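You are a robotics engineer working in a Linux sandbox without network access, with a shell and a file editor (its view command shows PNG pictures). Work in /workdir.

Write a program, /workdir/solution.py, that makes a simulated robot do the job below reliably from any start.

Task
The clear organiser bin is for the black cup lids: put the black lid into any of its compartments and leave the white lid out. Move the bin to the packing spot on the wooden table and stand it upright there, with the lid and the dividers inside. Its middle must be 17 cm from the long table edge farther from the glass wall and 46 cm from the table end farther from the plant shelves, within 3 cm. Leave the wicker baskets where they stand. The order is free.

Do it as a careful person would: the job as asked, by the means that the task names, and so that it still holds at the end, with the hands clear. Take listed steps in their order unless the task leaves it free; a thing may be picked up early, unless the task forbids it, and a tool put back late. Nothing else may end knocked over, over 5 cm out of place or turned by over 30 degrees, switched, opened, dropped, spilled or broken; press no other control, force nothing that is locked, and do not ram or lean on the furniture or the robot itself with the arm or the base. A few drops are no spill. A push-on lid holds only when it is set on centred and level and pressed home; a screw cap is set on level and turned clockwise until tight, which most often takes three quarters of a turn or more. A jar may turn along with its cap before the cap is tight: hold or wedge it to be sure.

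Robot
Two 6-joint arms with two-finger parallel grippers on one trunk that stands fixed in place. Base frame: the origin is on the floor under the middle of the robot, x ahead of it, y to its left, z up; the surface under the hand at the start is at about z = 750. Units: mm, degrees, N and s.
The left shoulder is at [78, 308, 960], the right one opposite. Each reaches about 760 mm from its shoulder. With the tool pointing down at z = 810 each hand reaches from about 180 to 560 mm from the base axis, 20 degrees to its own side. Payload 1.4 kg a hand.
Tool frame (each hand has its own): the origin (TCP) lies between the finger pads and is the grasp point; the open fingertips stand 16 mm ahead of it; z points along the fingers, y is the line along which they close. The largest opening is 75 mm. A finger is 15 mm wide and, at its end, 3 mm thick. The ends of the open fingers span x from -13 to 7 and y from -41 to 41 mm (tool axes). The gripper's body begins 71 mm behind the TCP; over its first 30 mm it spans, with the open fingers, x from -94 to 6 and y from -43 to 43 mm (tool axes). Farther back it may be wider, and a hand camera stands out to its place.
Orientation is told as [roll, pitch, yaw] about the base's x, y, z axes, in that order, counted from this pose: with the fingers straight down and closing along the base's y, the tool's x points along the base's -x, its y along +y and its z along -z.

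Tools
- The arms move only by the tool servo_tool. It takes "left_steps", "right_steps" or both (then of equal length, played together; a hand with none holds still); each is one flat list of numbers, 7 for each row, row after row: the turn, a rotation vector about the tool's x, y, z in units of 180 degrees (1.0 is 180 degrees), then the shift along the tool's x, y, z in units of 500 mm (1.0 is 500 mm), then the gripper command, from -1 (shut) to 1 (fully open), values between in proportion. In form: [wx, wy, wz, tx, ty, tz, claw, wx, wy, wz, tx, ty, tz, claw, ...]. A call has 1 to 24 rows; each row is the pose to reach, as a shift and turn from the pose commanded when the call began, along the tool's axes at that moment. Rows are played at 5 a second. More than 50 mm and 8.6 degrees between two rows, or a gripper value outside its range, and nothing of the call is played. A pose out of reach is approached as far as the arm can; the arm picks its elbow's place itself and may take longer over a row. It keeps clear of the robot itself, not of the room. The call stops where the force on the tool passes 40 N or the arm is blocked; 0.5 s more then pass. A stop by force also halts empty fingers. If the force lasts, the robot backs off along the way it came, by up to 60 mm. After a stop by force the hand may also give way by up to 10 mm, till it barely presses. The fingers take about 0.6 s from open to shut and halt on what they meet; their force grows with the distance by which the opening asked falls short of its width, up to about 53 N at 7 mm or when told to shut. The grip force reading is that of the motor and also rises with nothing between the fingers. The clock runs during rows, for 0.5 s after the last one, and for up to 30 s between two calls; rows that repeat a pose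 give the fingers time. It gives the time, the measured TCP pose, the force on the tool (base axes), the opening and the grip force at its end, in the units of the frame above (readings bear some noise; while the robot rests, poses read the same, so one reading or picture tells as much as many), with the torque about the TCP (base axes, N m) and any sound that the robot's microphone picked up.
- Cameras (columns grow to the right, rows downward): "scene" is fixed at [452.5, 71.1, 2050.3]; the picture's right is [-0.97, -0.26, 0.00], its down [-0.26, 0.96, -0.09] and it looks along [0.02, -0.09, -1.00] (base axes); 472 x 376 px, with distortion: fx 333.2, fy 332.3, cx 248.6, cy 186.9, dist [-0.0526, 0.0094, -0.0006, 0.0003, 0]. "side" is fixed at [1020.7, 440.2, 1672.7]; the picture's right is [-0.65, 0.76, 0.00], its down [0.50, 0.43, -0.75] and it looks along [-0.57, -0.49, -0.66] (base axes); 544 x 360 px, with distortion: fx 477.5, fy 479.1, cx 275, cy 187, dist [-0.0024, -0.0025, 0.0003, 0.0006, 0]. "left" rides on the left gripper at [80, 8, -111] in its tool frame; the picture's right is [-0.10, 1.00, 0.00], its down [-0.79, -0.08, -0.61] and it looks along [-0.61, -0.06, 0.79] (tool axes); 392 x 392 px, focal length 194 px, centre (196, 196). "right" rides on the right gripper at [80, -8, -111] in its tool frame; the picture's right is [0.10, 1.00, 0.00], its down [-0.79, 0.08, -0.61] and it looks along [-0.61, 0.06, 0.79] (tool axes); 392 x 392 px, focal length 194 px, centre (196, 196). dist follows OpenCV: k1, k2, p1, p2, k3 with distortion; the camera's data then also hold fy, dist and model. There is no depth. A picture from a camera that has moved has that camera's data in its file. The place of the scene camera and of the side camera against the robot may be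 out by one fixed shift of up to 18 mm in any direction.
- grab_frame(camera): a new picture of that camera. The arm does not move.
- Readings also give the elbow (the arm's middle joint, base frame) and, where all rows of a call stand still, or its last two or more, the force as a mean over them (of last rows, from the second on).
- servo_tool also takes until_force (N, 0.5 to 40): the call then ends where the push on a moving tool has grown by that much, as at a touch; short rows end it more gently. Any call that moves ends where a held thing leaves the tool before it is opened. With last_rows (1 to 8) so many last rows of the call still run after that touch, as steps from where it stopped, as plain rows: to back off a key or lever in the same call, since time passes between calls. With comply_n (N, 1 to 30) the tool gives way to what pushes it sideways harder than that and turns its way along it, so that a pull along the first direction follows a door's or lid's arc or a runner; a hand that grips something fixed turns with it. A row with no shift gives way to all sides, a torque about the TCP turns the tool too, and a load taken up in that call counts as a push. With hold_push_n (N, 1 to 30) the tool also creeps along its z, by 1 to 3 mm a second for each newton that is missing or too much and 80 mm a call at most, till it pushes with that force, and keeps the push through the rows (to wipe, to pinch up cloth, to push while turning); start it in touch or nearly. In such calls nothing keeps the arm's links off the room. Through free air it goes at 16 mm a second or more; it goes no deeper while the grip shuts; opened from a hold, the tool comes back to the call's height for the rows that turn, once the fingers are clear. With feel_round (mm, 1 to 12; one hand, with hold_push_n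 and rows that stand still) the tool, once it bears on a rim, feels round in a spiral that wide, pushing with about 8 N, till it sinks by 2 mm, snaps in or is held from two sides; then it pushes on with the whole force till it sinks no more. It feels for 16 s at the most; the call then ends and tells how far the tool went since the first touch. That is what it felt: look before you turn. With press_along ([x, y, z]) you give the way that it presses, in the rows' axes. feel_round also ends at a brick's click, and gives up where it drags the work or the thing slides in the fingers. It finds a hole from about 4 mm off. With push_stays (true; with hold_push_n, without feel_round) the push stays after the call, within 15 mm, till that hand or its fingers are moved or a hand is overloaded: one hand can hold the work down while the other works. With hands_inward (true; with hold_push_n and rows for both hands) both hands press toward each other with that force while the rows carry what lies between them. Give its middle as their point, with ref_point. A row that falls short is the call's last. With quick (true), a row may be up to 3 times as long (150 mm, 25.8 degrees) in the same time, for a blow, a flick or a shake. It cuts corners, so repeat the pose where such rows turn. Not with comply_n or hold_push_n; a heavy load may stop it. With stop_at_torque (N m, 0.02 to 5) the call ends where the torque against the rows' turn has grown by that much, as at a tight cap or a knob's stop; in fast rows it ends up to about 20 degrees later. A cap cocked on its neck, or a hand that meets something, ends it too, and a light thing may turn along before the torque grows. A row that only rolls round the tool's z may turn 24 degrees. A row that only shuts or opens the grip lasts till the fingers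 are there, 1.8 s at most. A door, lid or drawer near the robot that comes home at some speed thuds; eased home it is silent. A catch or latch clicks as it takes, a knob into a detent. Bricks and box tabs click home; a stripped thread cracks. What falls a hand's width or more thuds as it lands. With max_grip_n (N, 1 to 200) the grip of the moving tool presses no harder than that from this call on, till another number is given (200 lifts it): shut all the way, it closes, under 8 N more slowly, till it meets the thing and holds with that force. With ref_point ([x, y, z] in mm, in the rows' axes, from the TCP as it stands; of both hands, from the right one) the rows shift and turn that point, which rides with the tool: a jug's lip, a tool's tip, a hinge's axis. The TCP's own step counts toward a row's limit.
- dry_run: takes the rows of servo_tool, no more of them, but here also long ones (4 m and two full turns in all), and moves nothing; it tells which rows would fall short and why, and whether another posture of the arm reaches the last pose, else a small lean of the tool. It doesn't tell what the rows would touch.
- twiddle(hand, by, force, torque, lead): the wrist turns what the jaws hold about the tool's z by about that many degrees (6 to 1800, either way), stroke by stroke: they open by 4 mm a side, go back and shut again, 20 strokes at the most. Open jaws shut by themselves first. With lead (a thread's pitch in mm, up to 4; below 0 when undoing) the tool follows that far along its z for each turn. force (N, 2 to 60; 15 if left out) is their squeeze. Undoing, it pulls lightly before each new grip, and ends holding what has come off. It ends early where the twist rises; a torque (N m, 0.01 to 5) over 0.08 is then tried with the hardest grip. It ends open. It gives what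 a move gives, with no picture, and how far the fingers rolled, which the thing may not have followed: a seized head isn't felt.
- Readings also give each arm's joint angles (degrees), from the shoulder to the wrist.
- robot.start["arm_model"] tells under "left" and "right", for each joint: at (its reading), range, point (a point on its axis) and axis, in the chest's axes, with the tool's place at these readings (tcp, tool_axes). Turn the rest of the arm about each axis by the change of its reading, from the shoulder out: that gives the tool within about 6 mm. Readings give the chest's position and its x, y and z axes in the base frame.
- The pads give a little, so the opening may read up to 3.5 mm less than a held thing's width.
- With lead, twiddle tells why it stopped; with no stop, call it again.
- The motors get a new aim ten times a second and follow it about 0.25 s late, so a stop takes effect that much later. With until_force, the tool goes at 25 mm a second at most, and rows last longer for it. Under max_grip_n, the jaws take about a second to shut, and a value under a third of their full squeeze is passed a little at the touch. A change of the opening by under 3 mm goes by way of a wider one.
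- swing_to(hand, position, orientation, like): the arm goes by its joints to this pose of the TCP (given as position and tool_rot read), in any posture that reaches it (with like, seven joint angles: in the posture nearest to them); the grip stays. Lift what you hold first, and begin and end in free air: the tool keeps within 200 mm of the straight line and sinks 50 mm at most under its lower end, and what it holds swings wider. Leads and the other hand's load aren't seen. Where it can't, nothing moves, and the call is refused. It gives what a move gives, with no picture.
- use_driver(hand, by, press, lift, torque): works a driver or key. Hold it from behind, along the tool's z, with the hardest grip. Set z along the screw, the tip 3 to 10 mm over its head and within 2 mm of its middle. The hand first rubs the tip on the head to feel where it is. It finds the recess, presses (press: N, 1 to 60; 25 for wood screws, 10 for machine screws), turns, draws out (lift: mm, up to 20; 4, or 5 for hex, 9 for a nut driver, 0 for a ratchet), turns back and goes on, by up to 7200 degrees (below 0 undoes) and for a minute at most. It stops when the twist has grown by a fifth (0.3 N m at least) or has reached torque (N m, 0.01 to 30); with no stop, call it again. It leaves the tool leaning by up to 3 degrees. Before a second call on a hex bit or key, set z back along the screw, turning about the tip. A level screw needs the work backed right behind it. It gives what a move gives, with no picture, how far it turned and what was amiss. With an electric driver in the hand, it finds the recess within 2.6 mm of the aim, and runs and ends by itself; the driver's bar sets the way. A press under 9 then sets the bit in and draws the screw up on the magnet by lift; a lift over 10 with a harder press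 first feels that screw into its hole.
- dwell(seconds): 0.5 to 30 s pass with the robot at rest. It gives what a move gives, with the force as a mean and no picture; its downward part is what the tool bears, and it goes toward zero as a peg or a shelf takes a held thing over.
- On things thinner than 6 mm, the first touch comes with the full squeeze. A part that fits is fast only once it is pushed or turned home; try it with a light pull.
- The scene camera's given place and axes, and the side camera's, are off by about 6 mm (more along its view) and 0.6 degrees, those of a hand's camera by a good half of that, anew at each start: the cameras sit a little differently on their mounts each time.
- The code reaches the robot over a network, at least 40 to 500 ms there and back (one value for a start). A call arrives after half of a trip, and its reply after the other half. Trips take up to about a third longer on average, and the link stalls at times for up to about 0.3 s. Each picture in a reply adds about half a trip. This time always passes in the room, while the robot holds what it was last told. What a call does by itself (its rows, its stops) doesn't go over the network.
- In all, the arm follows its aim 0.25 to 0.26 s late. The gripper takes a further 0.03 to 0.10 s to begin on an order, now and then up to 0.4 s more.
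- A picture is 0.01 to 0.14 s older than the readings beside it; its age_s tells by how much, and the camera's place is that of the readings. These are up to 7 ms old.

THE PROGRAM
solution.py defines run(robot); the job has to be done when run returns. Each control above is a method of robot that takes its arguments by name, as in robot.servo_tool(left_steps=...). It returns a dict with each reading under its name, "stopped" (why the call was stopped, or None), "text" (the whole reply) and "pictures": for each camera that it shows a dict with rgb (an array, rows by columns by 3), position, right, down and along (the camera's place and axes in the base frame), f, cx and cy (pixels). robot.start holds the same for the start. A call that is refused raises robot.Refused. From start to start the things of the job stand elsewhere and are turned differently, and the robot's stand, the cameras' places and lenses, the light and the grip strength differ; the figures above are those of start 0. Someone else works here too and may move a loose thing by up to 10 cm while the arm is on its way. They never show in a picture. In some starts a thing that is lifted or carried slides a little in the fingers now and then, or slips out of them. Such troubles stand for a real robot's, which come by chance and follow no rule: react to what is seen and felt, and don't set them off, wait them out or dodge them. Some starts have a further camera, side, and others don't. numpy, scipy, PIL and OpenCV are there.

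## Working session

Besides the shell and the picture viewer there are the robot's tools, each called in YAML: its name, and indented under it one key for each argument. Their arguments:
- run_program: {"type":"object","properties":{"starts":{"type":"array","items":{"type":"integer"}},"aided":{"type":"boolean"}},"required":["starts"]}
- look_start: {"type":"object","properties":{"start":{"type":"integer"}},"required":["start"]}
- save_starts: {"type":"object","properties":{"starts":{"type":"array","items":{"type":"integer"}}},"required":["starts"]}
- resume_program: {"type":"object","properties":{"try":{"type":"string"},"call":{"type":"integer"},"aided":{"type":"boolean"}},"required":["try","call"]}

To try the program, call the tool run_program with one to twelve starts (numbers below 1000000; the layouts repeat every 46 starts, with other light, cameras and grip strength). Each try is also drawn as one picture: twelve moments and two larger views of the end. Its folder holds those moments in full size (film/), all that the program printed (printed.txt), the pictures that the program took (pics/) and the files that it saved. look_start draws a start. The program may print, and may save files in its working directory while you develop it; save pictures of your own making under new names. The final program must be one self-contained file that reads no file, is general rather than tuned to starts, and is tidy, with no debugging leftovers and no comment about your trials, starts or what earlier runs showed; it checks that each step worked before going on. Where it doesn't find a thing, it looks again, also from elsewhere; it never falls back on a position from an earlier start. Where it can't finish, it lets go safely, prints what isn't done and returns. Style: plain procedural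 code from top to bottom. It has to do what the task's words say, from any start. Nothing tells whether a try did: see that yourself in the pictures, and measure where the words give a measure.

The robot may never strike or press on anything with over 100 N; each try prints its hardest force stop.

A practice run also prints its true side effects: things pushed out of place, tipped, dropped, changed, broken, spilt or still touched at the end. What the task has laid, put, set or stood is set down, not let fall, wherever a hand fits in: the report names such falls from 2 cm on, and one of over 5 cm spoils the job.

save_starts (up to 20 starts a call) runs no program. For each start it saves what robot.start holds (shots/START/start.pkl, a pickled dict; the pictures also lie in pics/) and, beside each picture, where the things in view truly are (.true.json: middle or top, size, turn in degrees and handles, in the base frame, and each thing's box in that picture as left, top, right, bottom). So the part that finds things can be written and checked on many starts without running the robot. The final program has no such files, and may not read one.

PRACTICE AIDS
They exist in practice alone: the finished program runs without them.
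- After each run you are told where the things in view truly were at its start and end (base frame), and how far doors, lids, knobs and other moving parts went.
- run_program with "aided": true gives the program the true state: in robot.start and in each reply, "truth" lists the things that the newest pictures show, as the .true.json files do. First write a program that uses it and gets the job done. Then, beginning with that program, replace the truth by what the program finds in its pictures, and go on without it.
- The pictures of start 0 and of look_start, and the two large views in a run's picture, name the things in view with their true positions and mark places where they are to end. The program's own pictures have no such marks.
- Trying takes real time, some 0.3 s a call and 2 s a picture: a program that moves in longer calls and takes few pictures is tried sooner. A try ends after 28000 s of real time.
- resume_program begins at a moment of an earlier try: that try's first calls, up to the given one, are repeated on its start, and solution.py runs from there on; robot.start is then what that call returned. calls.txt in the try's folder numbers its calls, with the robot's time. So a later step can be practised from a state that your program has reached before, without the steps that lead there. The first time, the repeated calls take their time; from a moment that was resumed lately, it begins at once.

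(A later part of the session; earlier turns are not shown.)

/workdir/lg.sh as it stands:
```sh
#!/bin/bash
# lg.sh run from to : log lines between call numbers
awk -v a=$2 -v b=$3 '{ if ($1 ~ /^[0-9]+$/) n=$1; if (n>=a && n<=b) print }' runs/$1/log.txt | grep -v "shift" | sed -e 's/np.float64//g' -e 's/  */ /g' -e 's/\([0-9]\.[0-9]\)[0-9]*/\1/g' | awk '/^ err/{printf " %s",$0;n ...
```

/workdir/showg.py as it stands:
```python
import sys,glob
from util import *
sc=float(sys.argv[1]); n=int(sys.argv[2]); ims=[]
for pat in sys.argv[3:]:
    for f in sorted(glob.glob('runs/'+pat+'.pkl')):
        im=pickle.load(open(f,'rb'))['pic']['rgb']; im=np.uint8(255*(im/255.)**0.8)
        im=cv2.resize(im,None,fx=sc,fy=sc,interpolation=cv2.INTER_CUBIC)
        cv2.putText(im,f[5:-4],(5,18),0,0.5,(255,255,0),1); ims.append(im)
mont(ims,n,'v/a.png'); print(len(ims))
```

```bash
cd /workdir && echo 32; ./lg.sh 016_start32 28 84 | grep -v "fit_lid"; echo 29;  ./lg.sh 016_start29 60 91 | grep -v "fit_lid"
```

```text
32

 28 39s move right 6 p [332.6, -27.8, 1000.8] F [-1.3, -4.6, -4.4] open 39.6 0.0 q [ 51 22 73 80 89 -84]   err [ 0. -1.1 0.8] [ 0.1 -0.1 0.2]
 29 44s swing right 23 p [321.1, -449.7, 1016.8] F [0.9, -0.2, -0.1] open 73.2 0.0 q [-30 3 92 70 90 0]   err [ 0.9 -0. -3.2] [-0. 0.4 0.3]
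 30 swing_to right [ 0.1 -0.7 -3.2]
 TRUE clear organiser bin [428.0, 72.0, 838.0] yaw -45.0 tilt 0 [750.0, 926.0]
 31 fit_bin [433.8 60.1 751.1 -0. 0.1 45.1]
 31 find_lid [250.3 472.4 853. 0. 0. 45.3]
 33 54s swing left 24 p [193.8, 414.5, 991.6] F [0.6, 2.3, 2.5] open 74.8 0.0 q [-14 -46 136 63 105 -61]   err [-0.2 -1. 0. ] [-0.4 -0.1 0.2]
 34 find_lid [238.8 494.9 855. 0. 0. 45.3]
 34 find_cover_edge ((29.0), (47.3))
 36 56s swing left 5 p [260.4, 515.7, 920.2] F [0.9, -1.5, 2.0] open 0.0 40.9 q [-34 -20 144 22 99 -79]   err [1.5 1.3 5. ] [ 0.4 -0.2 -0. ]
 38 58s move left 5 p [276.3, 526.1, 886.4] F [-1.0, 0.3, 2.5] open 0.0 40.7 q [-34 -10 146 12 99 -80]   err [ 0. -0.2 0.3] [-0.2 0. -0.1]
 40 60s move left 2 p [275.1, 523.9, 871.0] F [-0.2, -0.2, 3.8] open 0.0 40.9 q [-33 -8 148 8 100 -79]   err [-1.6 -0.8 -0.5] [-0.3 0.4 0.2]
 42 62s move left 3 p [270.2, 517.6, 871.9] F [2.0, 2.3, 0.2] open 0.0 40.9 q [-32 -10 150 8 100 -79]   err [1. 1.7 0.4] [ 0. -0.2 -0. ]
 TRUE black [244.0, 484.0, 863.0] yaw -45.0 tilt 0 [853.0, 872.0]
 44 63s move left 2 p [267.1, 512.4, 873.6] F [1.4, 2.4, 0.4] open 0.0 41.0 q [-32 -12 151 8 100 -78]   err [2. 1.4 1.8] [ 0.1 -0.5 -0.1]
 TRUE black [241.0, 480.0, 863.0] yaw -45.0 tilt 0 [853.0, 872.0]
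 46 64s move left 2 p [269.3, 514.9, 871.9] F [-3.2, -0.4, -0.9] open 0.0 40.7 q [-32 -10 150 8 101 -78]   err [ 0.4 0.5 -0.2] [-0. 0.2 0. ]
 47 66s move left 5 p [269.7, 511.9, 916.6] F [-1.0, 2.1, -2.7] open 0.0 40.3 q [-31 -17 143 22 101 -78]   err [ 0.4 0.4 -0.5] [-0.1 0.3 -0.3]
 49 68s swing left 5 p [194.1, 419.6, 986.6] F [0.7, 0.2, -1.1] open 75.0 0.1 q [-13 -42 136 63 108 -60]   err [ 1.5 -0.3 -5. ] [-0.2 0.4 -0.3]
 50 find_lid [233.2 489.2 855. 0. 0. 45.3]
 50 find_cover_edge ((17.0), (48.3))
 51 dry choose_grip left hand would fall short: row 7, 8, 11, 12 (row 7: the arm would meet the robot's body; short by 3.0 mm and 4.0 degrees; another posture of the arm 
 52 choose_grip namespace(azimuth=15, pitch=35, inset=(26.0))
 53 72s swing left 6 p [209.5, 440.3, 950.4] F [2.5, -1.1, 2.0] open 75.0 0.0 q [ 0 -41 156 35 136 -41]   err [ 1.2 -1. -0.6] [-0.5 0.2 -0.2]
 55 73s move left 3 p [210.9, 438.9, 899.0] F [0.8, 0.7, 2.3] open 75.0 0.1 q [ 1 -34 166 18 137 -40]   err [-0.3 -0.3 0.2] [-0.5 -0. -0.2]
 57 75s move left 4 p [221.5, 461.9, 882.7] F [0.7, -2.2, 2.7] open 75.0 0.1 q [ -8 -26 168 1 132 -50]   err [-1.3 0.7 0.5] [0.1 0.2 0.2]
 59 77s move left 4 p [225.2, 471.7, 871.8] F [1.8, -2.2, -2.9] open 75.0 0.0 q [-12 -20 169 -7 130 -54]   err [-1.2 0.4 -1.2] [0. 0.5 0.1]
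 61 80s pinch_lid left 10 p [230.3, 476.9, 907.0] F [2.2, -1.0, -0.9] open 28.3 0.0 q [-13 -28 163 6 129 -56] 
 62 82s set_fingers left 4 p [233.5, 478.5, 911.8] F [-1.1, 0.9, 1.5] open 18.2 27.7 q [-13 -28 163 4 130 -56] 
 63 83s move left 5 p [232.7, 478.7, 961.1] F [0.8, -0.3, -3.6] open 17.1 26.8 q [-13 -36 154 21 130 -56]   err [-0.8 0.2 -0.7] [ 0.1 -0.3 0.2]
 65 85s move left 3 p [231.8, 478.4, 1020.3] F [-0.2, -0.6, -1.9] open 17.1 26.6 q [-13 -38 141 36 130 -56]   err [-0.9 -0.3 0.3] [-0. -0. -0.1]
 65 stand_in_bin [327.6 126.4 755.2 -0. 0.1 45.1]
 65 stand_in_bin [333. 119.4 755.2 -0. 0.1 30.1]
 67 88s swing left 13 p [300.4, 100.6, 1016.8] F [-2.6, 6.3, -3.7] open 17.1 27.5 q [ 58 14 88 77 126 -2]   err [2.2 1.4 0.3] [ 0.2 -0.5 0.1]
 TRUE black [316.0, 101.0, 981.0] yaw -68.0 tilt 59 [927.0, 1035.0]
 68 fit_bin [439. 77.6 758.7 0. -1.2 44.6]
 68 stand_in_bin [338.7 137.8 760.5 0. -1.2 29.6]
 68 lid_sag 4.4
 69 90s move left 4 p [306.9, 121.7, 928.1] F [-0.5, -2.1, -0.2] open 17.1 27.4 q [ 56 13 110 53 127 -6]   err [-0.4 0.9 -2.1] [0. 0.1 0.2]
 TRUE black [323.0, 122.0, 893.0] yaw -69.0 tilt 59 [838.0, 947.0]
 70 fit_bin [436.4 77.6 758.3 0.2 -1.1 45.1]
 70 lid_sag 4.4
 70 lid_side_offset -7
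 70 stand_in_bin [332.1 142.9 760.6 0.2 -1.1 30.1]
 70 lid_sag 4.4
 71 93s move left 6 p [299.5, 127.8, 850.3] F [-0.4, 1.9, 1.4] open 17.1 27.3 q [ 56 19 122 36 127 -5]   err [-1.5 2.3 0. ] [-0.2 -0.1 -0.2]
 71 lid_sag 4.4
 72 94s move left 5 p [301.0, 126.8, 833.7] F [-1.2, 0.5, 4.6] open 17.1 27.2 q [ 56 22 122 32 127 -4]   err [0. 1.3 3.4] [-0.1 -0.1 0.4]
 73 96s set_fingers left 4 p [300.8, 126.4, 834.1] F [0.4, 0.9, -0.1] open 30.1 0.1 q [ 56 22 122 32 127 -4] 
 74 100s lay_lid_down left 12 p [269.8, 107.6, 838.1] F [0.2, 2.2, 1.1] open 30.1 0.0 q [ 63 22 120 39 127 3] 
 75 101s move left 5 p [258.4, 102.4, 852.3] F [0.4, 0.2, -2.1] open 30.1 0.1 q [ 65 21 118 44 127 6]   err [-0.4 1.2 -2.2] [0.3 0.1 0. ]
 76 103s move left 4 p [251.2, 96.6, 915.5] F [1.3, -0.2, -2.3] open 30.1 0.1 q [ 67 15 110 60 127 8]   err [ 0.3 -0.1 -0.9] [ 0.3 -0.1 0. ]
 78 104s move left 4 p [251.6, 97.0, 1000.5] F [0.3, 0.6, -2.6] open 30.1 0.1 q [ 67 12 95 79 127 8]   err [0.4 0.4 0.5] [ 0.3 0.2 -0.1]
 79 107s swing left 17 p [62.9, 75.6, 999.7] F [-0.7, -4.2, 3.0] open 46.4 0.0 q [ 99 -2 103 81 112 41] 
Setback: the left hand stopped: out of reach
 80 108s swing left 10 p [62.7, 76.6, 999.5] F [0.6, -2.5, 0.9] open 75.1 0.0 q [ 99 -2 103 81 112 41] 
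Setback: the left hand stopped: out of reach
 81 110s swing left 10 p [62.7, 76.6, 999.5] F [-1.3, -2.7, 1.0] open 75.1 0.1 q [ 99 -2 103 81 112 41] 
Setback: the left hand stopped: out of reach
 82 111s swing left 10 p [62.7, 76.7, 999.5] F [-0.8, -3.2, 1.5] open 75.1 0.1 q [ 99 -2 103 81 112 41] 
Setback: the left hand stopped: out of reach
 83 113s swing left 10 p [62.7, 76.7, 999.4] F [-0.2, -3.3, 1.4] open 75.1 0.1 q [ 99 -2 103 81 112 41] 
Setback: the left hand stopped: out of reach
 84 114s swing left 10 p [62.7, 76.8, 999.4] F [0.5, -3.3, 0.8] open 75.1 0.1 q [ 99 -2 103 81 112 41] 
Setback: the left hand stopped: out of reach
Not done.

29

 60 80s move left 3 p [143.6, 503.1, 895.4] F [-3.4, 0.9, 1.9] open 74.9 0.0 q [-27 -29 166 9 136 -44]   err [-0.9 -0.3 -1.2] [-0.5 -0.1 -0.2]
 62 82s move left 4 p [143.4, 528.2, 882.7] F [0.2, -1.8, 2.7] open 74.9 0.0 q [-35 -21 168 -7 132 -53]   err [-1.4 0.4 -0.5] [-0.2 0.3 -0.1]
 64 84s move left 4 p [141.7, 538.7, 876.1] F [1.6, -1.4, 2.2] open 74.9 0.1 q [-39 -17 168 -14 130 -57]   err [-1.2 -1.4 -0.2] [ 0.2 0.2 -0.1]
 66 87s pinch_lid left 10 p [143.3, 545.8, 909.7] F [-0.5, -1.6, -1.3] open 28.1 0.0 q [-40 -25 163 -1 129 -58] 
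 67 89s set_fingers left 4 p [144.5, 548.0, 913.6] F [-0.9, -0.4, 1.8] open 18.3 29.7 q [-40 -25 163 -2 129 -58] 
 68 91s move left 5 p [144.5, 547.3, 962.0] F [0.4, 1.1, -5.0] open 18.0 29.2 q [-40 -34 154 15 129 -58]   err [ 0. -0.7 -1.6] [-0.1 0. -0.2]
 70 92s move left 3 p [144.3, 546.4, 1019.3] F [-0.6, 0.5, -3.1] open 18.0 29.2 q [-40 -36 142 30 129 -58]   err [-0.2 -0.9 -0.7] [0. 0.1 0. ]
 70 stand_in_bin [312.5 261.7 754.7 -0. 0. 16.3]
 71 dry put_lid_in_bin left hand would fall short: row 11 (row 11: the arm would meet the robot's body; short by 6.0 mm and 0.0 degrees; no clear posture reaches the last po
 71 stand_in_bin [313.9 252.9 754.7 -0. 0. 1.3]
 71 stand_in_bin [312.9 244.1 754.7 -0. 0. -13.7]
 71 stand_in_bin [308.9 269.8 754.7 -0. 0. 31.3]
 72 dry put_lid_in_bin left hand would fall short: row 11 (row 11: the arm would meet the robot's body; short by 4.0 mm and 0.0 degrees; no clear posture reaches the last po
 72 stand_in_bin [309.7 235.8 754.7 -0. 0. -28.7]
 72 stand_in_bin [346.8 144.7 754.7 -0. 0. 16.3]
 74 97s swing left 14 p [309.8, 133.8, 1017.3] F [-1.5, 5.4, -3.8] open 18.0 29.2 q [ 55 0 104 63 124 -23]   err [1.7 0.5 1.3] [ 0.4 -0.3 0.1]
 TRUE black [337.0, 120.0, 984.0] yaw -99.0 tilt 55 [924.0, 1043.0]
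 75 fit_bin [351.1 150.2 753.7 0.4 -0.2 15.3]
 75 stand_in_bin [324.1 142.7 757.5 0.4 -0.2 15.3]
 75 lid_sag 0.0
 76 99s move left 4 p [285.0, 132.3, 927.0] F [1.2, -2.9, 1.8] open 17.8 29.2 q [ 59 2 123 45 125 -19]   err [0.1 0.7 3.4] [ 0.3 -0.1 0.2]
 TRUE black [313.0, 119.0, 893.0] yaw -100.0 tilt 55 [834.0, 952.0]
 77 fit_bin [350.4 146.6 754.3 0.2 -0.3 15.1]
 77 lid_sag 0.0
 77 lid_side_offset 9
 77 stand_in_bin [325.7 130.6 758.1 0.2 -0.3 15.1]
 77 lid_sag 0.0
 78 101s move left 6 p [285.2, 122.8, 845.3] F [-0.1, 0.3, 2.1] open 18.0 27.9 q [ 60 13 131 25 125 -18]   err [-1.1 3. 1.1] [0.3 0.2 0.1]
 78 lid_sag 0.0
 79 103s move left 4 p [286.2, 123.0, 831.3] F [-1.1, 0.8, 5.9] open 17.9 27.5 q [ 60 16 132 22 126 -18]   err [-0.1 3.2 7.1] [ 0.7 -0.3 0.1]
 80 105s set_fingers left 4 p [286.4, 124.4, 831.7] F [-0.3, 0.2, 0.1] open 29.6 0.0 q [ 60 16 132 22 126 -18] 
 81 108s lay_lid_down left 12 p [254.9, 111.8, 835.3] F [0.2, 1.1, -1.6] open 29.6 0.0 q [ 66 15 132 28 126 -10] 
 82 110s move left 5 p [243.9, 108.7, 851.4] F [1.0, 1.5, -4.5] open 29.6 0.0 q [ 69 13 130 34 126 -8]   err [-1.5 0. -1.6] [0.1 0.5 0.1]
 83 111s move left 4 p [235.8, 107.2, 913.1] F [0.9, 2.8, -3.3] open 29.6 0.1 q [ 70 5 122 50 126 -6]   err [-1. 0.9 -2. ] [0.1 0.6 0.1]
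 85 113s move left 4 p [235.0, 110.4, 999.2] F [-0.3, 1.4, -3.2] open 29.6 0.0 q [ 70 0 107 70 126 -6]   err [-0.8 3.2 -0.8] [0.4 0.2 0.1]
 86 115s swing left 16 p [124.7, 88.1, 1011.5] F [-0.5, -3.5, 1.8] open 47.2 0.0 q [ 99 -9 112 75 132 27] 
Setback: the left hand stopped: out of reach
 87 117s swing left 12 p [124.8, 88.4, 1011.7] F [-0.6, -2.9, 2.3] open 75.0 0.0 q [ 99 -9 112 75 132 27] 
Setback: the left hand stopped: out of reach
 88 119s swing left 12 p [124.8, 88.4, 1011.7] F [0.2, -3.3, 1.3] open 75.0 0.0 q [ 99 -9 112 75 132 27] 
Setback: the left hand stopped: out of reach
 89 120s swing left 12 p [124.8, 88.5, 1011.7] F [-1.1, -2.8, 1.7] open 75.0 0.2 q [ 99 -9 112 75 132 27] 
Setback: the left hand stopped: out of reach
 90 122s swing left 12 p [124.8, 88.5, 1011.6] F [-2.1, -3.0, 0.1] open 75.0 0.1 q [ 99 -9 112 75 132 27] 
Setback: the left hand stopped: out of reach
 91 123s swing left 12 p [124.8, 88.6, 1011.6] F [-1.2, -3.2, 1.4] open 75.0 0.1 q [ 99 -9 112 75 132 27] 
Setback: the left hand stopped: out of reach
Not done.
```

```bash
cd /workdir && ./lg.sh 016_start6 26 120
```

```text
 26 fit_bin [415.9 127.9 750. -0. 0. 43.1]
 27 40s let_go_of_bin right 1 p [323.5, 54.0, 816.9] F [2.7, 3.3, 0.6] open 3.0 55.3 q [ 59 43 84 49 91 -74] 
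 28 41s set_fingers right 4 p [322.3, 52.1, 816.5] F [1.6, 3.1, -0.2] open 39.8 0.1 q [ 59 43 84 49 91 -74] 
 29 43s move right 4 p [318.3, 47.8, 871.4] F [0.6, -0.7, -2.7] open 39.8 0.0 q [ 59 38 79 60 91 -74]   err [-0.8 -1.2 -4.9] [-0.4 0.3 0.1]
 31 45s move right 5 p [317.7, 46.8, 997.7] F [-0.1, -2.0, -3.3] open 39.8 0.1 q [ 60 27 69 72 92 -73]   err [-0.6 -1. -2.3] [-0.4 0.4 -0.1]
 32 51s swing right 23 p [320.1, -450.7, 1018.0] F [1.1, 1.1, 0.0] open 73.4 0.1 q [-30 3 92 70 90 0]   err [-0.1 -1.5 -2. ] [-0.2 0.4 0.3]
 33 swing_to right [ 0.1 -1. -1.9]
 TRUE clear organiser bin [419.0, 140.0, 838.0] yaw -48.0 tilt 0 [750.0, 926.0]
 34 fit_bin [419.2 131. 750.6 -0. 0. 42.5]
 34 find_lid [246. 541. 853. 0. 0. 45.1]
 36 60s swing left 23 p [188.9, 484.7, 992.0] F [2.4, 2.1, 3.2] open 74.9 0.1 q [-43 -39 135 55 91 -88]   err [-0.7 0.4 0.4] [-0.3 -0.1 0.4]
 37 find_lid [240.3 574.9 885. 0. 0. 45.1]
 37 fit_lid [252.2 579.2 869.9 -0.2 -2.3 45.1]
 37 find_cover_edge ((29.0), (49.1))
 39 64s swing left 5 p [261.0, 594.5, 936.9] F [-2.1, -3.8, 0.3] open 0.0 41.5 q [-49 -10 134 20 88 -89]   err [-0.9 -2.3 -0.5] [-0.3 0.1 0.3]
 TRUE black [302.0, 601.0, 863.0] yaw -45.0 tilt 0 [853.0, 873.0]
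 40 fit_lid None
Setback: the lid is not where it was
 42 66s move left 3 p [262.2, 594.0, 999.1] F [0.0, 0.3, -2.5] open 0.0 41.5 q [-49 -12 122 35 89 -89]   err [ 1.2 -0.5 -0.9] [-0.1 0.2 -0. ]
 43 72s swing left 23 p [-89.0, 559.3, 1019.9] F [1.1, 0.0, -0.9] open 75.0 0.1 q [-120 2 93 70 90 0]   err [ 1.7 -0.2 -0.1] [ 0.1 0.2 -0.4]
 44 swing_to left [ 1.6 -0.2 -0.1]
 45 fit_bin [419.2 131. 750.6 -0. 0. 42.5]
 45 find_lid [299.7 583.5 853. 0. 0. 45.1]
 47 82s swing left 23 p [244.5, 527.1, 992.6] F [1.7, 3.4, 2.0] open 75.0 0.2 q [-41 -22 126 46 92 -86]   err [1.2 0.3 1. ] [-0.6 -0. 0.2]
 48 find_lid [294. 617.5 885. 0. 0. 45.1]
 48 fit_lid [304.8 622.2 869.8 0.2 -1.6 45.1]
 48 find_cover_edge ((100.0), (48.1))
 50 85s swing left 5 p [314.4, 636.2, 936.5] F [-3.2, -6.2, -0.6] open 0.1 42.2 q [-47 5 120 19 90 -88]   err [-1.2 -3. -0.8] [-0.2 0. 0.1]
 51 fit_lid [300.2 621.1 862.1 0.6 -2. 48.1]
 52 88s move left 6 p [329.0, 658.9, 903.2] F [2.6, 0.5, 0.1] open 0.1 41.5 q [-48 13 119 11 89 -89]   err [0.1 1.6 1.6] [-0.1 -0.3 -0. ]
 53 fit_lid None
Setback: the lid is not where it was
 55 90s move left 5 p [330.0, 658.9, 995.9] F [0.5, -0.2, -3.2] open 0.1 41.9 q [-48 8 103 33 89 -89]   err [ 1. 0. -4.1] [-0.4 0.5 0.1]
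 56 96s swing left 23 p [-91.3, 560.5, 1015.5] F [-1.1, 3.3, -1.0] open 75.1 0.0 q [-120 3 92 70 90 0]   err [-0.6 1. -4.5] [-0.7 -0.4 -0.2]
 57 swing_to left [-0.6 0.8 -3.7]
 58 fit_bin [419.2 131. 750.5 -0. 0. 42.5]
 58 find_lid [299.7 583.5 853. 0. 0. 45.1]
 60 106s swing left 23 p [242.9, 526.3, 991.4] F [0.9, 1.0, 1.0] open 75.1 0.0 q [-41 -22 127 46 92 -86]   err [-0.4 -0.5 -0.2] [-0.5 0.1 0.5]
 61 find_lid [294. 617.5 885. 0. 0. 45.1]
 61 fit_lid [304.4 622.2 869.7 0.1 -1.9 45.1]
 61 find_cover_edge ((100.0), (48.1))
 63 110s swing left 5 p [313.8, 635.4, 937.5] F [-2.3, -3.4, 0.3] open 0.1 42.0 q [-47 5 120 19 90 -88]   err [-1.1 -4. 0.3] [-0.2 0.1 0.1]
 64 fit_lid [300.1 621.2 863.2 0.3 -2. 48.1]
 65 112s move left 6 p [329.3, 656.8, 904.8] F [-3.4, -5.4, -0.1] open 0.1 42.5 q [-48 13 119 11 89 -89]   err [ 0.5 -0.7 2.2] [ 0.3 -0.3 0.2]
 66 fit_lid [296.6 620. 860.9 0.5 -2.2 48.1]
 67 114s move left 3 p [326.4, 656.2, 885.6] F [0.9, -0.6, 3.5] open 0.1 42.2 q [-48 15 122 6 89 -89]   err [ 0.6 -0.2 1.1] [ 0.2 -0. -0.1]
 68 fit_lid [294.8 619.1 860.6 0.9 -2.2 48.1]
 69 116s move left 5 p [309.5, 638.9, 885.7] F [2.8, 2.7, -0.1] open 0.1 42.1 q [-48 10 129 4 89 -89]   err [2.1 2.2 2.2] [ 0.5 -0.4 0. ]
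 TRUE black [288.0, 589.0, 863.0] yaw -45.0 tilt 0 [853.0, 872.0]
 70 fit_lid [282.2 606.1 861. 1. -2.2 48.1]
 71 119s move left 5 p [292.6, 623.2, 888.2] F [0.2, 0.0, -0.7] open 0.1 41.9 q [-48 4 135 2 89 -90]   err [2.5 4.7 4.5] [ 0.9 -0.8 0. ]
 TRUE black [274.0, 575.0, 863.0] yaw -45.0 tilt 0 [853.0, 872.0]
 72 fit_lid [268.1 591.6 861.3 1. -2.3 48.1]
 73 121s move left 5 p [276.3, 605.1, 889.3] F [1.8, 3.7, 1.3] open 0.1 42.3 q [-48 -1 140 2 89 -90]   err [3.5 4.7 5.5] [ 1.2 -1. -0.1]
 TRUE black [257.0, 558.0, 863.0] yaw -45.0 tilt 0 [853.0, 872.0]
 74 fit_lid [251.1 575.1 861.6 1.1 -2.3 48.1]
 75 123s move left 3 p [264.0, 594.4, 889.8] F [3.3, 3.0, 0.4] open 0.1 42.0 q [-49 -5 144 2 89 -90]   err [3.1 4.8 5.4] [ 1.2 -0.9 -0.1]
 TRUE black [246.0, 547.0, 863.0] yaw -45.0 tilt 0 [853.0, 872.0]
 76 fit_lid [240. 564.9 861.6 1.2 -2.4 48.1]
 77 125s move left 3 p [267.3, 598.1, 884.5] F [-2.8, -4.8, 0.4] open 0.1 42.2 q [-49 -2 142 3 89 -90]   err [ 0.2 -0.6 -1.1] [-0.1 0.1 -0. ]
 78 127s move left 5 p [262.7, 594.2, 929.4] F [-0.6, -0.1, -2.9] open 0.1 41.9 q [-49 -9 136 16 89 -90]   err [-0.6 -1.3 -1. ] [-0.1 0. 0.1]
 80 129s swing left 5 p [180.0, 505.3, 998.1] F [-1.7, 1.4, -0.8] open 74.8 0.1 q [-51 -39 135 52 88 -92]   err [-0.9 3. 1.5] [ 0.2 -0.2 -0.4]
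 81 find_lid [237.5 566.4 885. 0. 0. 45.1]
 81 fit_lid [249.5 571. 871.1 0.9 -1.9 45.1]
 81 find_cover_edge ((19.0), (49.1))
 82 choose_grip namespace(azimuth=30, pitch=25, inset=(30.0))
 83 134s swing left 9 p [222.9, 507.5, 970.7] F [0.9, 0.0, 2.7] open 74.8 0.1 q [-16 -28 156 5 144 -51]   err [1.4 1.4 3.1] [-0.2 -0.1 -0.3]
 84 fit_lid None
Setback: the lid is not where it was
 86 136s move left 2 p [222.3, 507.0, 998.4] F [-1.6, 1.4, -3.7] open 74.8 0.0 q [-16 -31 150 14 144 -51]   err [-0.6 -0.5 -1.6] [-0.1 0.1 -0.1]
 87 141s swing left 22 p [-90.3, 558.3, 1020.1] F [2.9, -4.3, -3.0] open 74.8 0.1 q [-120 2 93 70 90 0]   err [ 0.4 -1.2 0.1] [ 0.1 0.5 -0.4]
 88 swing_to left [ 0.4 -1.2 -0.2]
 89 fit_bin [419.2 131. 750.6 -0. 0. 42.5]
 89 find_lid [243.2 532.5 853. 0. 0. 45.1]
 91 151s swing left 23 p [185.9, 474.4, 991.1] F [0.4, 0.8, 1.8] open 74.8 0.1 q [-41 -41 136 56 92 -86]   err [-0.9 -1.4 -0.5] [-0.5 -0.1 0.2]
 92 find_lid [248.8 566.5 870. 0. 0. 45.1]
 92 fit_lid [250.2 566.4 868.5 0.2 -2. 45.1]
 92 find_cover_edge ((18.0), (50.1))
 93 choose_grip namespace(azimuth=30, pitch=25, inset=(29.0))
 94 155s swing left 9 p [225.1, 502.3, 967.3] F [-0.5, 2.1, 2.6] open 74.8 0.0 q [-14 -26 154 8 145 -47]   err [ 1.2 -0. 1.9] [-0.2 -0.5 -0.3]
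 95 fit_lid [250.1 554.9 859. 0.2 -3.3 50.1]
 96 157s move left 4 p [222.9, 491.0, 899.6] F [-4.2, 1.8, 3.7] open 74.8 0.1 q [-11 -12 165 -14 147 -42]   err [ 0. 0.2 -0.7] [-0.1 0. -0.2]
 97 fit_lid [241.9 554.1 857.2 -0. -5.8 50.1]
 98 160s move left 5 p [218.1, 519.3, 885.2] F [-0.6, -0.7, -0.2] open 74.8 0.0 q [-21 -5 169 -35 140 -52]   err [-1. -0.4 -0.9] [-0. 0.3 0.1]
 99 fit_lid [238. 557.7 861.3 0.5 -6.4 50.1]
100 162s move left 5 p [216.9, 535.1, 883.7] F [-1.0, -2.7, 3.3] open 74.8 0.1 q [-25 -1 169 -43 137 -56]   err [-1. -1.3 -0.9] [-0.1 -0.1 0.2]
 101 fit_lid [239.1 559.9 862.8 1. -7.2 50.1]
102 165s pinch_lid left 10 p [215.9, 539.5, 903.9] F [2.2, -0.6, -3.9] open 28.2 0.0 q [-26 -9 168 -36 136 -58] 
103 167s set_fingers left 4 p [216.8, 540.8, 907.5] F [-1.0, 0.7, -0.8] open 17.5 26.9 q [-27 -10 168 -36 136 -58] 
104 169s move left 5 p [216.1, 540.4, 956.7] F [1.2, 0.6, -2.6] open 17.9 26.2 q [-27 -25 161 -13 136 -57]   err [-0.7 -0.4 -0.8] [-0.2 0.1 -0. ]
106 171s move left 3 p [215.5, 539.3, 1018.2] F [0.0, 0.6, -2.1] open 17.9 25.9 q [-26 -33 149 7 136 -57]   err [-0.6 -1.1 -1.8] [ 0.1 -0. 0. ]
 106 stand_in_bin [316.2 202.1 754.6 -0. 0. 42.5]
108 174s swing left 12 p [285.2, 177.4, 1014.9] F [-2.5, 5.9, -3.4] open 17.8 27.3 q [ 50 4 100 78 126 4]   err [-1.2 2.6 -1. ] [ 0. -0.3 -0.1]
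 TRUE black [322.0, 190.0, 988.0] yaw -73.0 tilt 54 [931.0, 1044.0]
 109 fit_bin [421.6 109.3 758.9 -6.5 -2.5 44.8]
 109 stand_in_bin [315.9 176. 750.6 -6.5 -2.5 44.8]
 109 lid_sag 0.0
110 177s move left 5 p [284.7, 167.9, 937.6] F [-4.7, 1.9, 8.0] open 17.1 26.6 q [ 52 5 116 58 128 8]   err [ 0.6 12.1 19.2] [ 4. -2.4 -0.3]
 TRUE black [324.0, 178.0, 914.0] yaw -77.0 tilt 55 [855.0, 973.0]
 111 fit_bin None
Setback: the bin is not where it was
113 180s move left 4 p [283.1, 168.9, 999.2] F [0.0, 2.1, -3.4] open 16.8 25.5 q [ 52 3 104 73 127 8]   err [-1.6 1. -0.8] [0.1 0.8 0.1]
114 186s swing left 24 p [129.3, 374.8, 1417.4] F [0.1, 2.3, 5.0] open 16.7 27.1 q [ 37 -44 49 79 141 87] 
115 189s swing left 9 p [-104.7, 542.2, 1400.9] F [-5.6, 2.8, 6.4] open 16.7 27.6 q [ 32 -61 26 83 147 117]   err [-14. -17.3 380.9] [ -7.3 -127.7 30.5]
Setback: it found no way there; nothing moved
116 191s swing left 5 p [-196.6, 602.9, 1314.4] F [-4.1, 1.3, 8.5] open 16.7 26.9 q [ 28 -73 28 80 162 118]   err [-105.9 43.4 294.4] [ -1.9 -129.7 56.7]
Setback: it found no way there; nothing moved
117 193s swing left 3 p [-201.5, 617.9, 1290.0] F [-6.4, -0.3, 9.9] open 16.7 27.2 q [ 28 -75 32 80 172 117]   err [-110.8 58.4 270. ] [ 5.1 -122.9 65.9]
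Setback: it found no way there; nothing moved
Not done.
```

```bash
cd /workdir && echo 12; ./lg.sh 016_start12 52 97 | grep -v "fit_lid"; echo 9;  ./lg.sh 016_start9 55 87 | grep -v "fit_lid"; python showg.py 1.0 4 '016_start6/g051*' '016_start6/g053*' '016_start6/g084*' '016_start6/g095*' '016_start6/g101*' '016_start6/g109*' '016_start6/g111*' '016_start12/g06*left' '016_start12/g07*left' '016_start12/g08*left'
```

```text
12

 52 68s swing left 7 p [441.3, 217.9, 931.9] F [4.7, -2.0, -1.7] open 74.7 0.0 q [ 29 4 152 -41 118 -79]   err [ 2.6 -1.9 -1.2] [-0.1 0.7 0.2]
 54 69s move left 3 p [448.6, 220.8, 877.6] F [0.5, -0.8, 2.1] open 74.7 0.0 q [ 28 20 153 -58 117 -80]   err [-2.4 1.2 -2.4] [0.2 0.4 0.1]
 56 71s move left 5 p [482.8, 220.1, 875.4] F [-4.9, 0.8, 2.8] open 74.7 0.0 q [ 25 25 146 -58 114 -81]   err [0.7 0.4 1.7] [-0.1 -0.2 0.2]
 58 72s move left 4 p [493.8, 220.1, 872.0] F [-2.3, 0.7, 1.3] open 74.7 0.0 q [ 24 27 144 -57 113 -82]   err [-0.3 -0.6 1.7] [-0. -0.2 0.2]
 60 75s pinch_lid left 10 p [494.5, 219.5, 881.1] F [-0.7, -0.7, -4.9] open 28.1 0.0 q [ 24 25 143 -54 113 -82] 
 61 77s set_fingers left 4 p [496.5, 218.6, 884.7] F [0.4, -0.6, -1.2] open 17.9 26.7 q [ 24 25 143 -55 113 -82] 
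 62 79s move left 5 p [495.9, 218.8, 933.3] F [0.2, -0.3, -3.1] open 17.6 25.6 q [ 24 13 141 -41 113 -82]   err [-0.6 0.2 -1.4] [-0.1 0.1 -0.2]
 64 80s move left 4 p [497.6, 217.9, 1017.7] F [-2.2, 0.6, -3.5] open 17.6 26.2 q [ 24 0 132 -18 113 -82]   err [ 1.7 -0.9 -2.3] [ 0.1 0.1 -0.1]
 64 stand_in_bin [309.1 -59.9 758.8 -0. 0.1 -0.1]
 66 83s swing left 11 p [266.6, -57.3, 1022.6] F [-0.7, 8.9, -3.6] open 12.9 27.6 q [ 75 30 64 75 124 -19]   err [-2.4 2.5 2.5] [-0.3 0.3 -0.3]
 TRUE black [263.0, -63.0, 987.0] yaw -83.0 tilt 79 [936.0, 1037.0]
 67 fit_bin None
Setback: the left hand does not see the bin
 68 89s swing left 24 p [193.8, 580.5, 1016.6] F [2.8, 3.8, 3.1] open 12.0 27.0 q [-63 5 90 70 93 -1] 
 69 90s swing left 2 p [136.9, 591.3, 1018.9] F [2.2, 5.8, 4.3] open 12.0 27.9 q [-75 3 92 70 90 0]   err [-0.3 1.2 -1.1] [-0.1 0.3 -0.2]
 70 swing_to left [-0.6 1.4 -1.1]
 TRUE black [153.0, 603.0, 986.0] yaw 86.0 tilt 121 [928.0, 1044.0]
 71 fit_bin [ 336.9 -182. 754.7 -0. 0.1 -0.1]
 71 stand_in_bin [309.2 -59.9 758.7 -0. 0.1 -0.1]
 73 100s swing left 24 p [329.1, -3.1, 1020.2] F [-1.6, 3.4, -3.9] open 12.0 27.5 q [ 62 28 67 73 121 -18] 
 74 100s swing left 2 p [268.2, -58.2, 1020.5] F [1.5, -6.0, 2.9] open 12.0 27.1 q [ 74 30 64 74 124 -19]   err [-0.8 1.6 0.4] [-0.6 0.3 0.2]
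 TRUE black [264.0, -70.0, 981.0] yaw -86.0 tilt 84 [925.0, 1037.0]
 75 fit_bin None
Setback: the left hand does not see the bin
 76 107s swing left 24 p [190.8, 582.4, 1017.0] F [2.5, 3.3, 2.0] open 11.4 27.8 q [-63 5 90 70 93 -2] 
 77 108s swing left 2 p [138.2, 594.3, 1018.4] F [1.6, 3.7, 2.6] open 11.4 27.5 q [-75 4 92 70 90 0]   err [ 1. 4.2 -1.6] [-0.1 0.3 -0.2]
 78 swing_to left [ 0.4 2.2 -0.9]
 TRUE black [156.0, 606.0, 987.0] yaw 87.0 tilt 123 [928.0, 1045.0]
 79 fit_bin [ 336.9 -181.9 754.8 -0. 0.1 -0.1]
 79 stand_in_bin [309.1 -59.8 758.9 -0. 0.1 -0.1]
 81 117s swing left 24 p [327.5, -3.2, 1020.6] F [-1.7, 4.5, -0.7] open 11.4 27.3 q [ 62 28 67 74 121 -17] 
 82 118s swing left 2 p [264.2, -59.4, 1022.2] F [-0.1, 3.2, -2.2] open 11.4 27.4 q [ 75 31 63 75 124 -18]   err [-4.7 0.4 1.9] [-0.5 0.7 0.2]
 TRUE black [259.0, -73.0, 982.0] yaw -87.0 tilt 87 [924.0, 1039.0]
 83 fit_bin [ 347.6 -177.8 742.7 1.6 3.1 -1.2]
 83 stand_in_bin [322.4 -55.4 751.5 1.6 3.1 -1.2]
 83 lid_sag 29.3
 84 120s move left 5 p [330.6, -58.1, 936.1] F [-2.4, 6.4, -0.1] open 11.4 27.3 q [ 66 35 75 55 120 -29]   err [-0.4 -0.1 1.5] [-0.3 -0.3 0.1]
 TRUE black [326.0, -69.0, 896.0] yaw -88.0 tilt 89 [840.0, 952.0]
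 85 fit_bin [ 349.9 -181.3 745.9 1.1 3.4 -1.4]
 85 lid_sag 29.3
 85 lid_side_offset -6
 85 stand_in_bin [325.3 -52.8 753.9 1.1 3.4 -1.4]
 85 lid_sag 29.3
 86 122s move left 6 p [334.7, -54.7, 858.1] F [-1.0, -0.9, 1.7] open 11.4 27.1 q [ 65 39 87 39 120 -30]   err [ 0.4 -0.1 1.1] [-0. -0.2 -0. ]
 86 lid_sag 29.3
 87 123s move left 4 p [334.6, -58.2, 847.4] F [0.2, 0.0, 5.5] open 11.4 27.8 q [ 66 40 88 36 120 -30]   err [ 0.3 -3.6 10.4] [-0.7 -0.4 -0.1]
 88 125s set_fingers left 4 p [336.2, -59.1, 849.2] F [-0.3, -1.2, 5.4] open 30.1 0.0 q [ 65 40 88 36 120 -30] 
 89 128s lay_lid_down left 12 p [257.9, -51.9, 834.1] F [1.4, -5.8, -0.2] open 30.1 0.1 q [ 75 37 96 38 121 -20] 
 90 130s move left 5 p [249.7, -50.2, 851.2] F [1.3, -1.0, -1.8] open 30.2 0.1 q [ 76 35 95 42 121 -18]   err [ 1.1 2.6 -2.9] [ 0.7 0.3 -0.1]
 91 131s move left 4 p [239.6, -51.6, 914.9] F [0.1, 0.4, -2.9] open 30.2 0.0 q [ 77 30 87 55 121 -17]   err [-0.9 1.2 -1.9] [ 0.6 0.5 -0.2]
 93 133s move left 4 p [240.2, -51.7, 994.1] F [0.2, 5.2, -4.4] open 30.2 0.0 q [ 77 29 71 73 121 -17]   err [ 0.6 -0.1 -5.9] [0.5 0.1 0. ]
 94 138s swing left 24 p [166.0, 586.8, 1017.5] F [3.3, 5.3, 3.6] open 73.5 0.0 q [-69 4 91 71 92 -1] 
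 95 139s swing left 1 p [137.1, 593.5, 1020.0] F [-0.6, -0.3, 0.3] open 73.5 0.0 q [-75 3 91 70 90 0]   err [-0.1 3.4 0. ] [-0. 0.2 -0.3]
 96 swing_to left [-0.4 2.1 -0.8]
 TRUE black [300.0, -64.0, 763.0] yaw -71.0 tilt 180 [754.0, 773.0]
 97 fit_bin [ 336.8 -182.4 754.9 -0. 0.1 -0.1]
 97 find_lid [277.7 -52.9 750. 0. 0. 0.2]
Done: the bin stands on its spot with the black lid in it.

9

 55 79s swing left 8 p [184.7, 537.1, 947.3] F [-2.6, 1.0, 1.3] open 74.9 0.0 q [-34 -31 155 12 125 -60]   err [2.2 0.7 3.4] [-0.2 0. -0.4]
 57 81s move left 3 p [181.6, 538.9, 892.2] F [2.1, 0.0, 1.7] open 74.9 0.0 q [-35 -20 165 -9 125 -61]   err [-1.1 -0.6 0.5] [-0.1 0.1 0. ]
 59 83s move left 5 p [184.6, 566.0, 873.1] F [-4.3, -3.9, 1.8] open 74.9 0.1 q [-41 -8 164 -23 120 -66]   err [-1.2 -0.9 -2. ] [-0.1 0.2 -0.1]
 61 85s move left 4 p [188.3, 578.2, 865.9] F [-1.5, -4.5, 2.5] open 74.9 0.0 q [-43 -3 162 -26 119 -67]   err [-1.1 -0.8 -1.1] [-0. -0.1 -0.1]
 63 88s pinch_lid left 10 p [191.0, 584.6, 901.3] F [-1.7, -3.1, -0.4] open 27.8 0.2 q [-44 -11 157 -13 119 -68] 
 64 90s set_fingers left 4 p [192.3, 589.0, 907.1] F [0.6, 0.0, -1.6] open 17.3 28.7 q [-44 -11 157 -14 119 -69] 
 65 92s move left 5 p [192.1, 589.8, 955.8] F [0.1, -0.4, -2.9] open 16.0 29.8 q [-44 -20 149 2 119 -69]   err [-0.2 0.8 -1.3] [-0.1 -0.1 0.1]
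 67 94s move left 3 p [191.0, 589.4, 1019.1] F [0.2, -1.6, -1.6] open 13.2 32.0 q [-44 -26 138 19 119 -69]   err [-1.1 -0.4 -0.9] [ 0.2 -0. -0. ]
 67 stand_in_bin [274.2 279. 754.7 -0. 0.1 28.9]
 68 dry put_lid_in_bin left hand would fall short: row 11 (row 11: the arm would meet the robot's body; short by 51.0 mm and 0.0 degrees; no clear posture reaches the last p
 68 stand_in_bin [277.4 270.8 754.7 -0. 0.1 13.9]
 69 dry put_lid_in_bin left hand would fall short: row 11 (row 11: the arm would meet the robot's body; short by 35.0 mm and 0.0 degrees; no clear posture reaches the last p
 69 stand_in_bin [278.4 261.9 754.7 -0. 0.1 -1.1]
 69 stand_in_bin [268.9 286.2 754.7 -0. 0.1 43.9]
 70 dry put_lid_in_bin left hand would fall short: row 9, 11 (row 9: the arm would meet the robot's body; short by 88.0 mm and 0.0 degrees; no clear posture reaches the last
 70 stand_in_bin [277.1 253.2 754.8 -0. 0.1 -16.1]
 70 stand_in_bin [333.1 172.2 754.7 -0. 0.1 28.9]
 72 99s swing left 14 p [297.7, 154.6, 1013.7] F [-1.5, 3.6, -3.8] open 13.2 32.0 q [ 53 2 102 70 125 -10]   err [-0.2 1.9 -2.4] [-0.4 0.6 0.1]
 TRUE black [303.0, 141.0, 981.0] yaw -68.0 tilt 82 [916.0, 1045.0]
 73 fit_bin [381.1 185.2 749.8 -0.5 1.1 29.4]
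 73 stand_in_bin [356.8 171.5 754.4 -0.5 1.1 29.4]
 73 lid_sag 22.7
 74 101s move left 5 p [354.6, 168.7, 935.4] F [-1.3, 0.8, 1.8] open 13.2 31.7 q [ 43 9 112 47 123 -21]   err [ 2.1 -0.1 -0.8] [ 0.1 -0.2 -0.1]
 TRUE black [360.0, 155.0, 904.0] yaw -68.0 tilt 82 [839.0, 968.0]
 75 fit_bin [382.6 184.3 749.1 -0.6 0.8 29.5]
 75 lid_sag 22.7
 75 lid_side_offset -15
 75 stand_in_bin [350.9 183.6 753.5 -0.6 0.8 29.5]
 75 lid_sag 22.7
 76 104s move left 6 p [345.8, 180.1, 855.7] F [0.0, -0.7, 1.8] open 13.2 31.9 q [ 42 15 126 27 123 -22]   err [-0.3 -0.9 0.5] [ 0.1 0.1 -0. ]
 76 lid_sag 22.7
 77 105s move left 4 p [349.8, 178.0, 840.2] F [-0.7, -1.2, 4.4] open 13.2 32.2 q [ 42 17 128 22 123 -22]   err [ 3.7 -3. 5. ] [-0.8 -1. -0. ]
 78 107s set_fingers left 4 p [354.0, 177.5, 843.6] F [0.0, -0.6, 5.3] open 30.0 0.1 q [ 42 17 127 22 124 -22] 
 79 110s lay_lid_down left 12 p [287.2, 152.1, 832.9] F [0.2, 1.1, 0.1] open 30.0 0.0 q [ 54 17 129 30 125 -7] 
 80 112s move left 5 p [278.9, 144.7, 849.0] F [1.1, 0.6, -1.7] open 30.0 0.0 q [ 57 14 128 35 125 -5]   err [-1.5 0.9 -1.3] [ 0.1 0.3 -0. ]
 81 113s move left 4 p [271.3, 139.0, 909.4] F [1.6, 0.2, -3.4] open 30.0 0.1 q [ 58 8 120 51 125 -2]   err [-1.6 -0.5 -3.2] [ 0.1 0.4 -0. ]
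 83 115s move left 4 p [273.1, 139.1, 999.7] F [1.0, -2.5, -1.3] open 30.0 0.0 q [ 58 4 103 72 125 -3]   err [ 1.8 0.1 -0.3] [0.2 0.1 0.1]
 84 122s swing left 24 p [122.7, 373.5, 1436.2] F [0.8, 0.6, -1.4] open 60.3 0.0 q [ 41 -40 38 81 139 78] 
 85 125s swing left 11 p [-182.5, 573.7, 1371.4] F [-1.2, -0.3, -1.0] open 74.0 0.1 q [ 31 -71 28 75 142 117]   err [-88.8 16. 351.4] [ -16.9 -141. 36.1]
 86 swing_to left [ 1.8 -3.3 -0.2]
 TRUE black [335.0, 155.0, 763.0] yaw -33.0 tilt 180 [754.0, 773.0]
 TRUE large basket lid [213.0, 709.0, 849.0] yaw -45.0 tilt 0 [845.0, 853.0]
 87 fit_bin [357.6 185.4 750.7 -0. 0.1 28.9]
 87 find_lid [310.6 161. 750. 0. 0. 46.1]
Done: the bin stands on its spot with the black lid in it.

11
```

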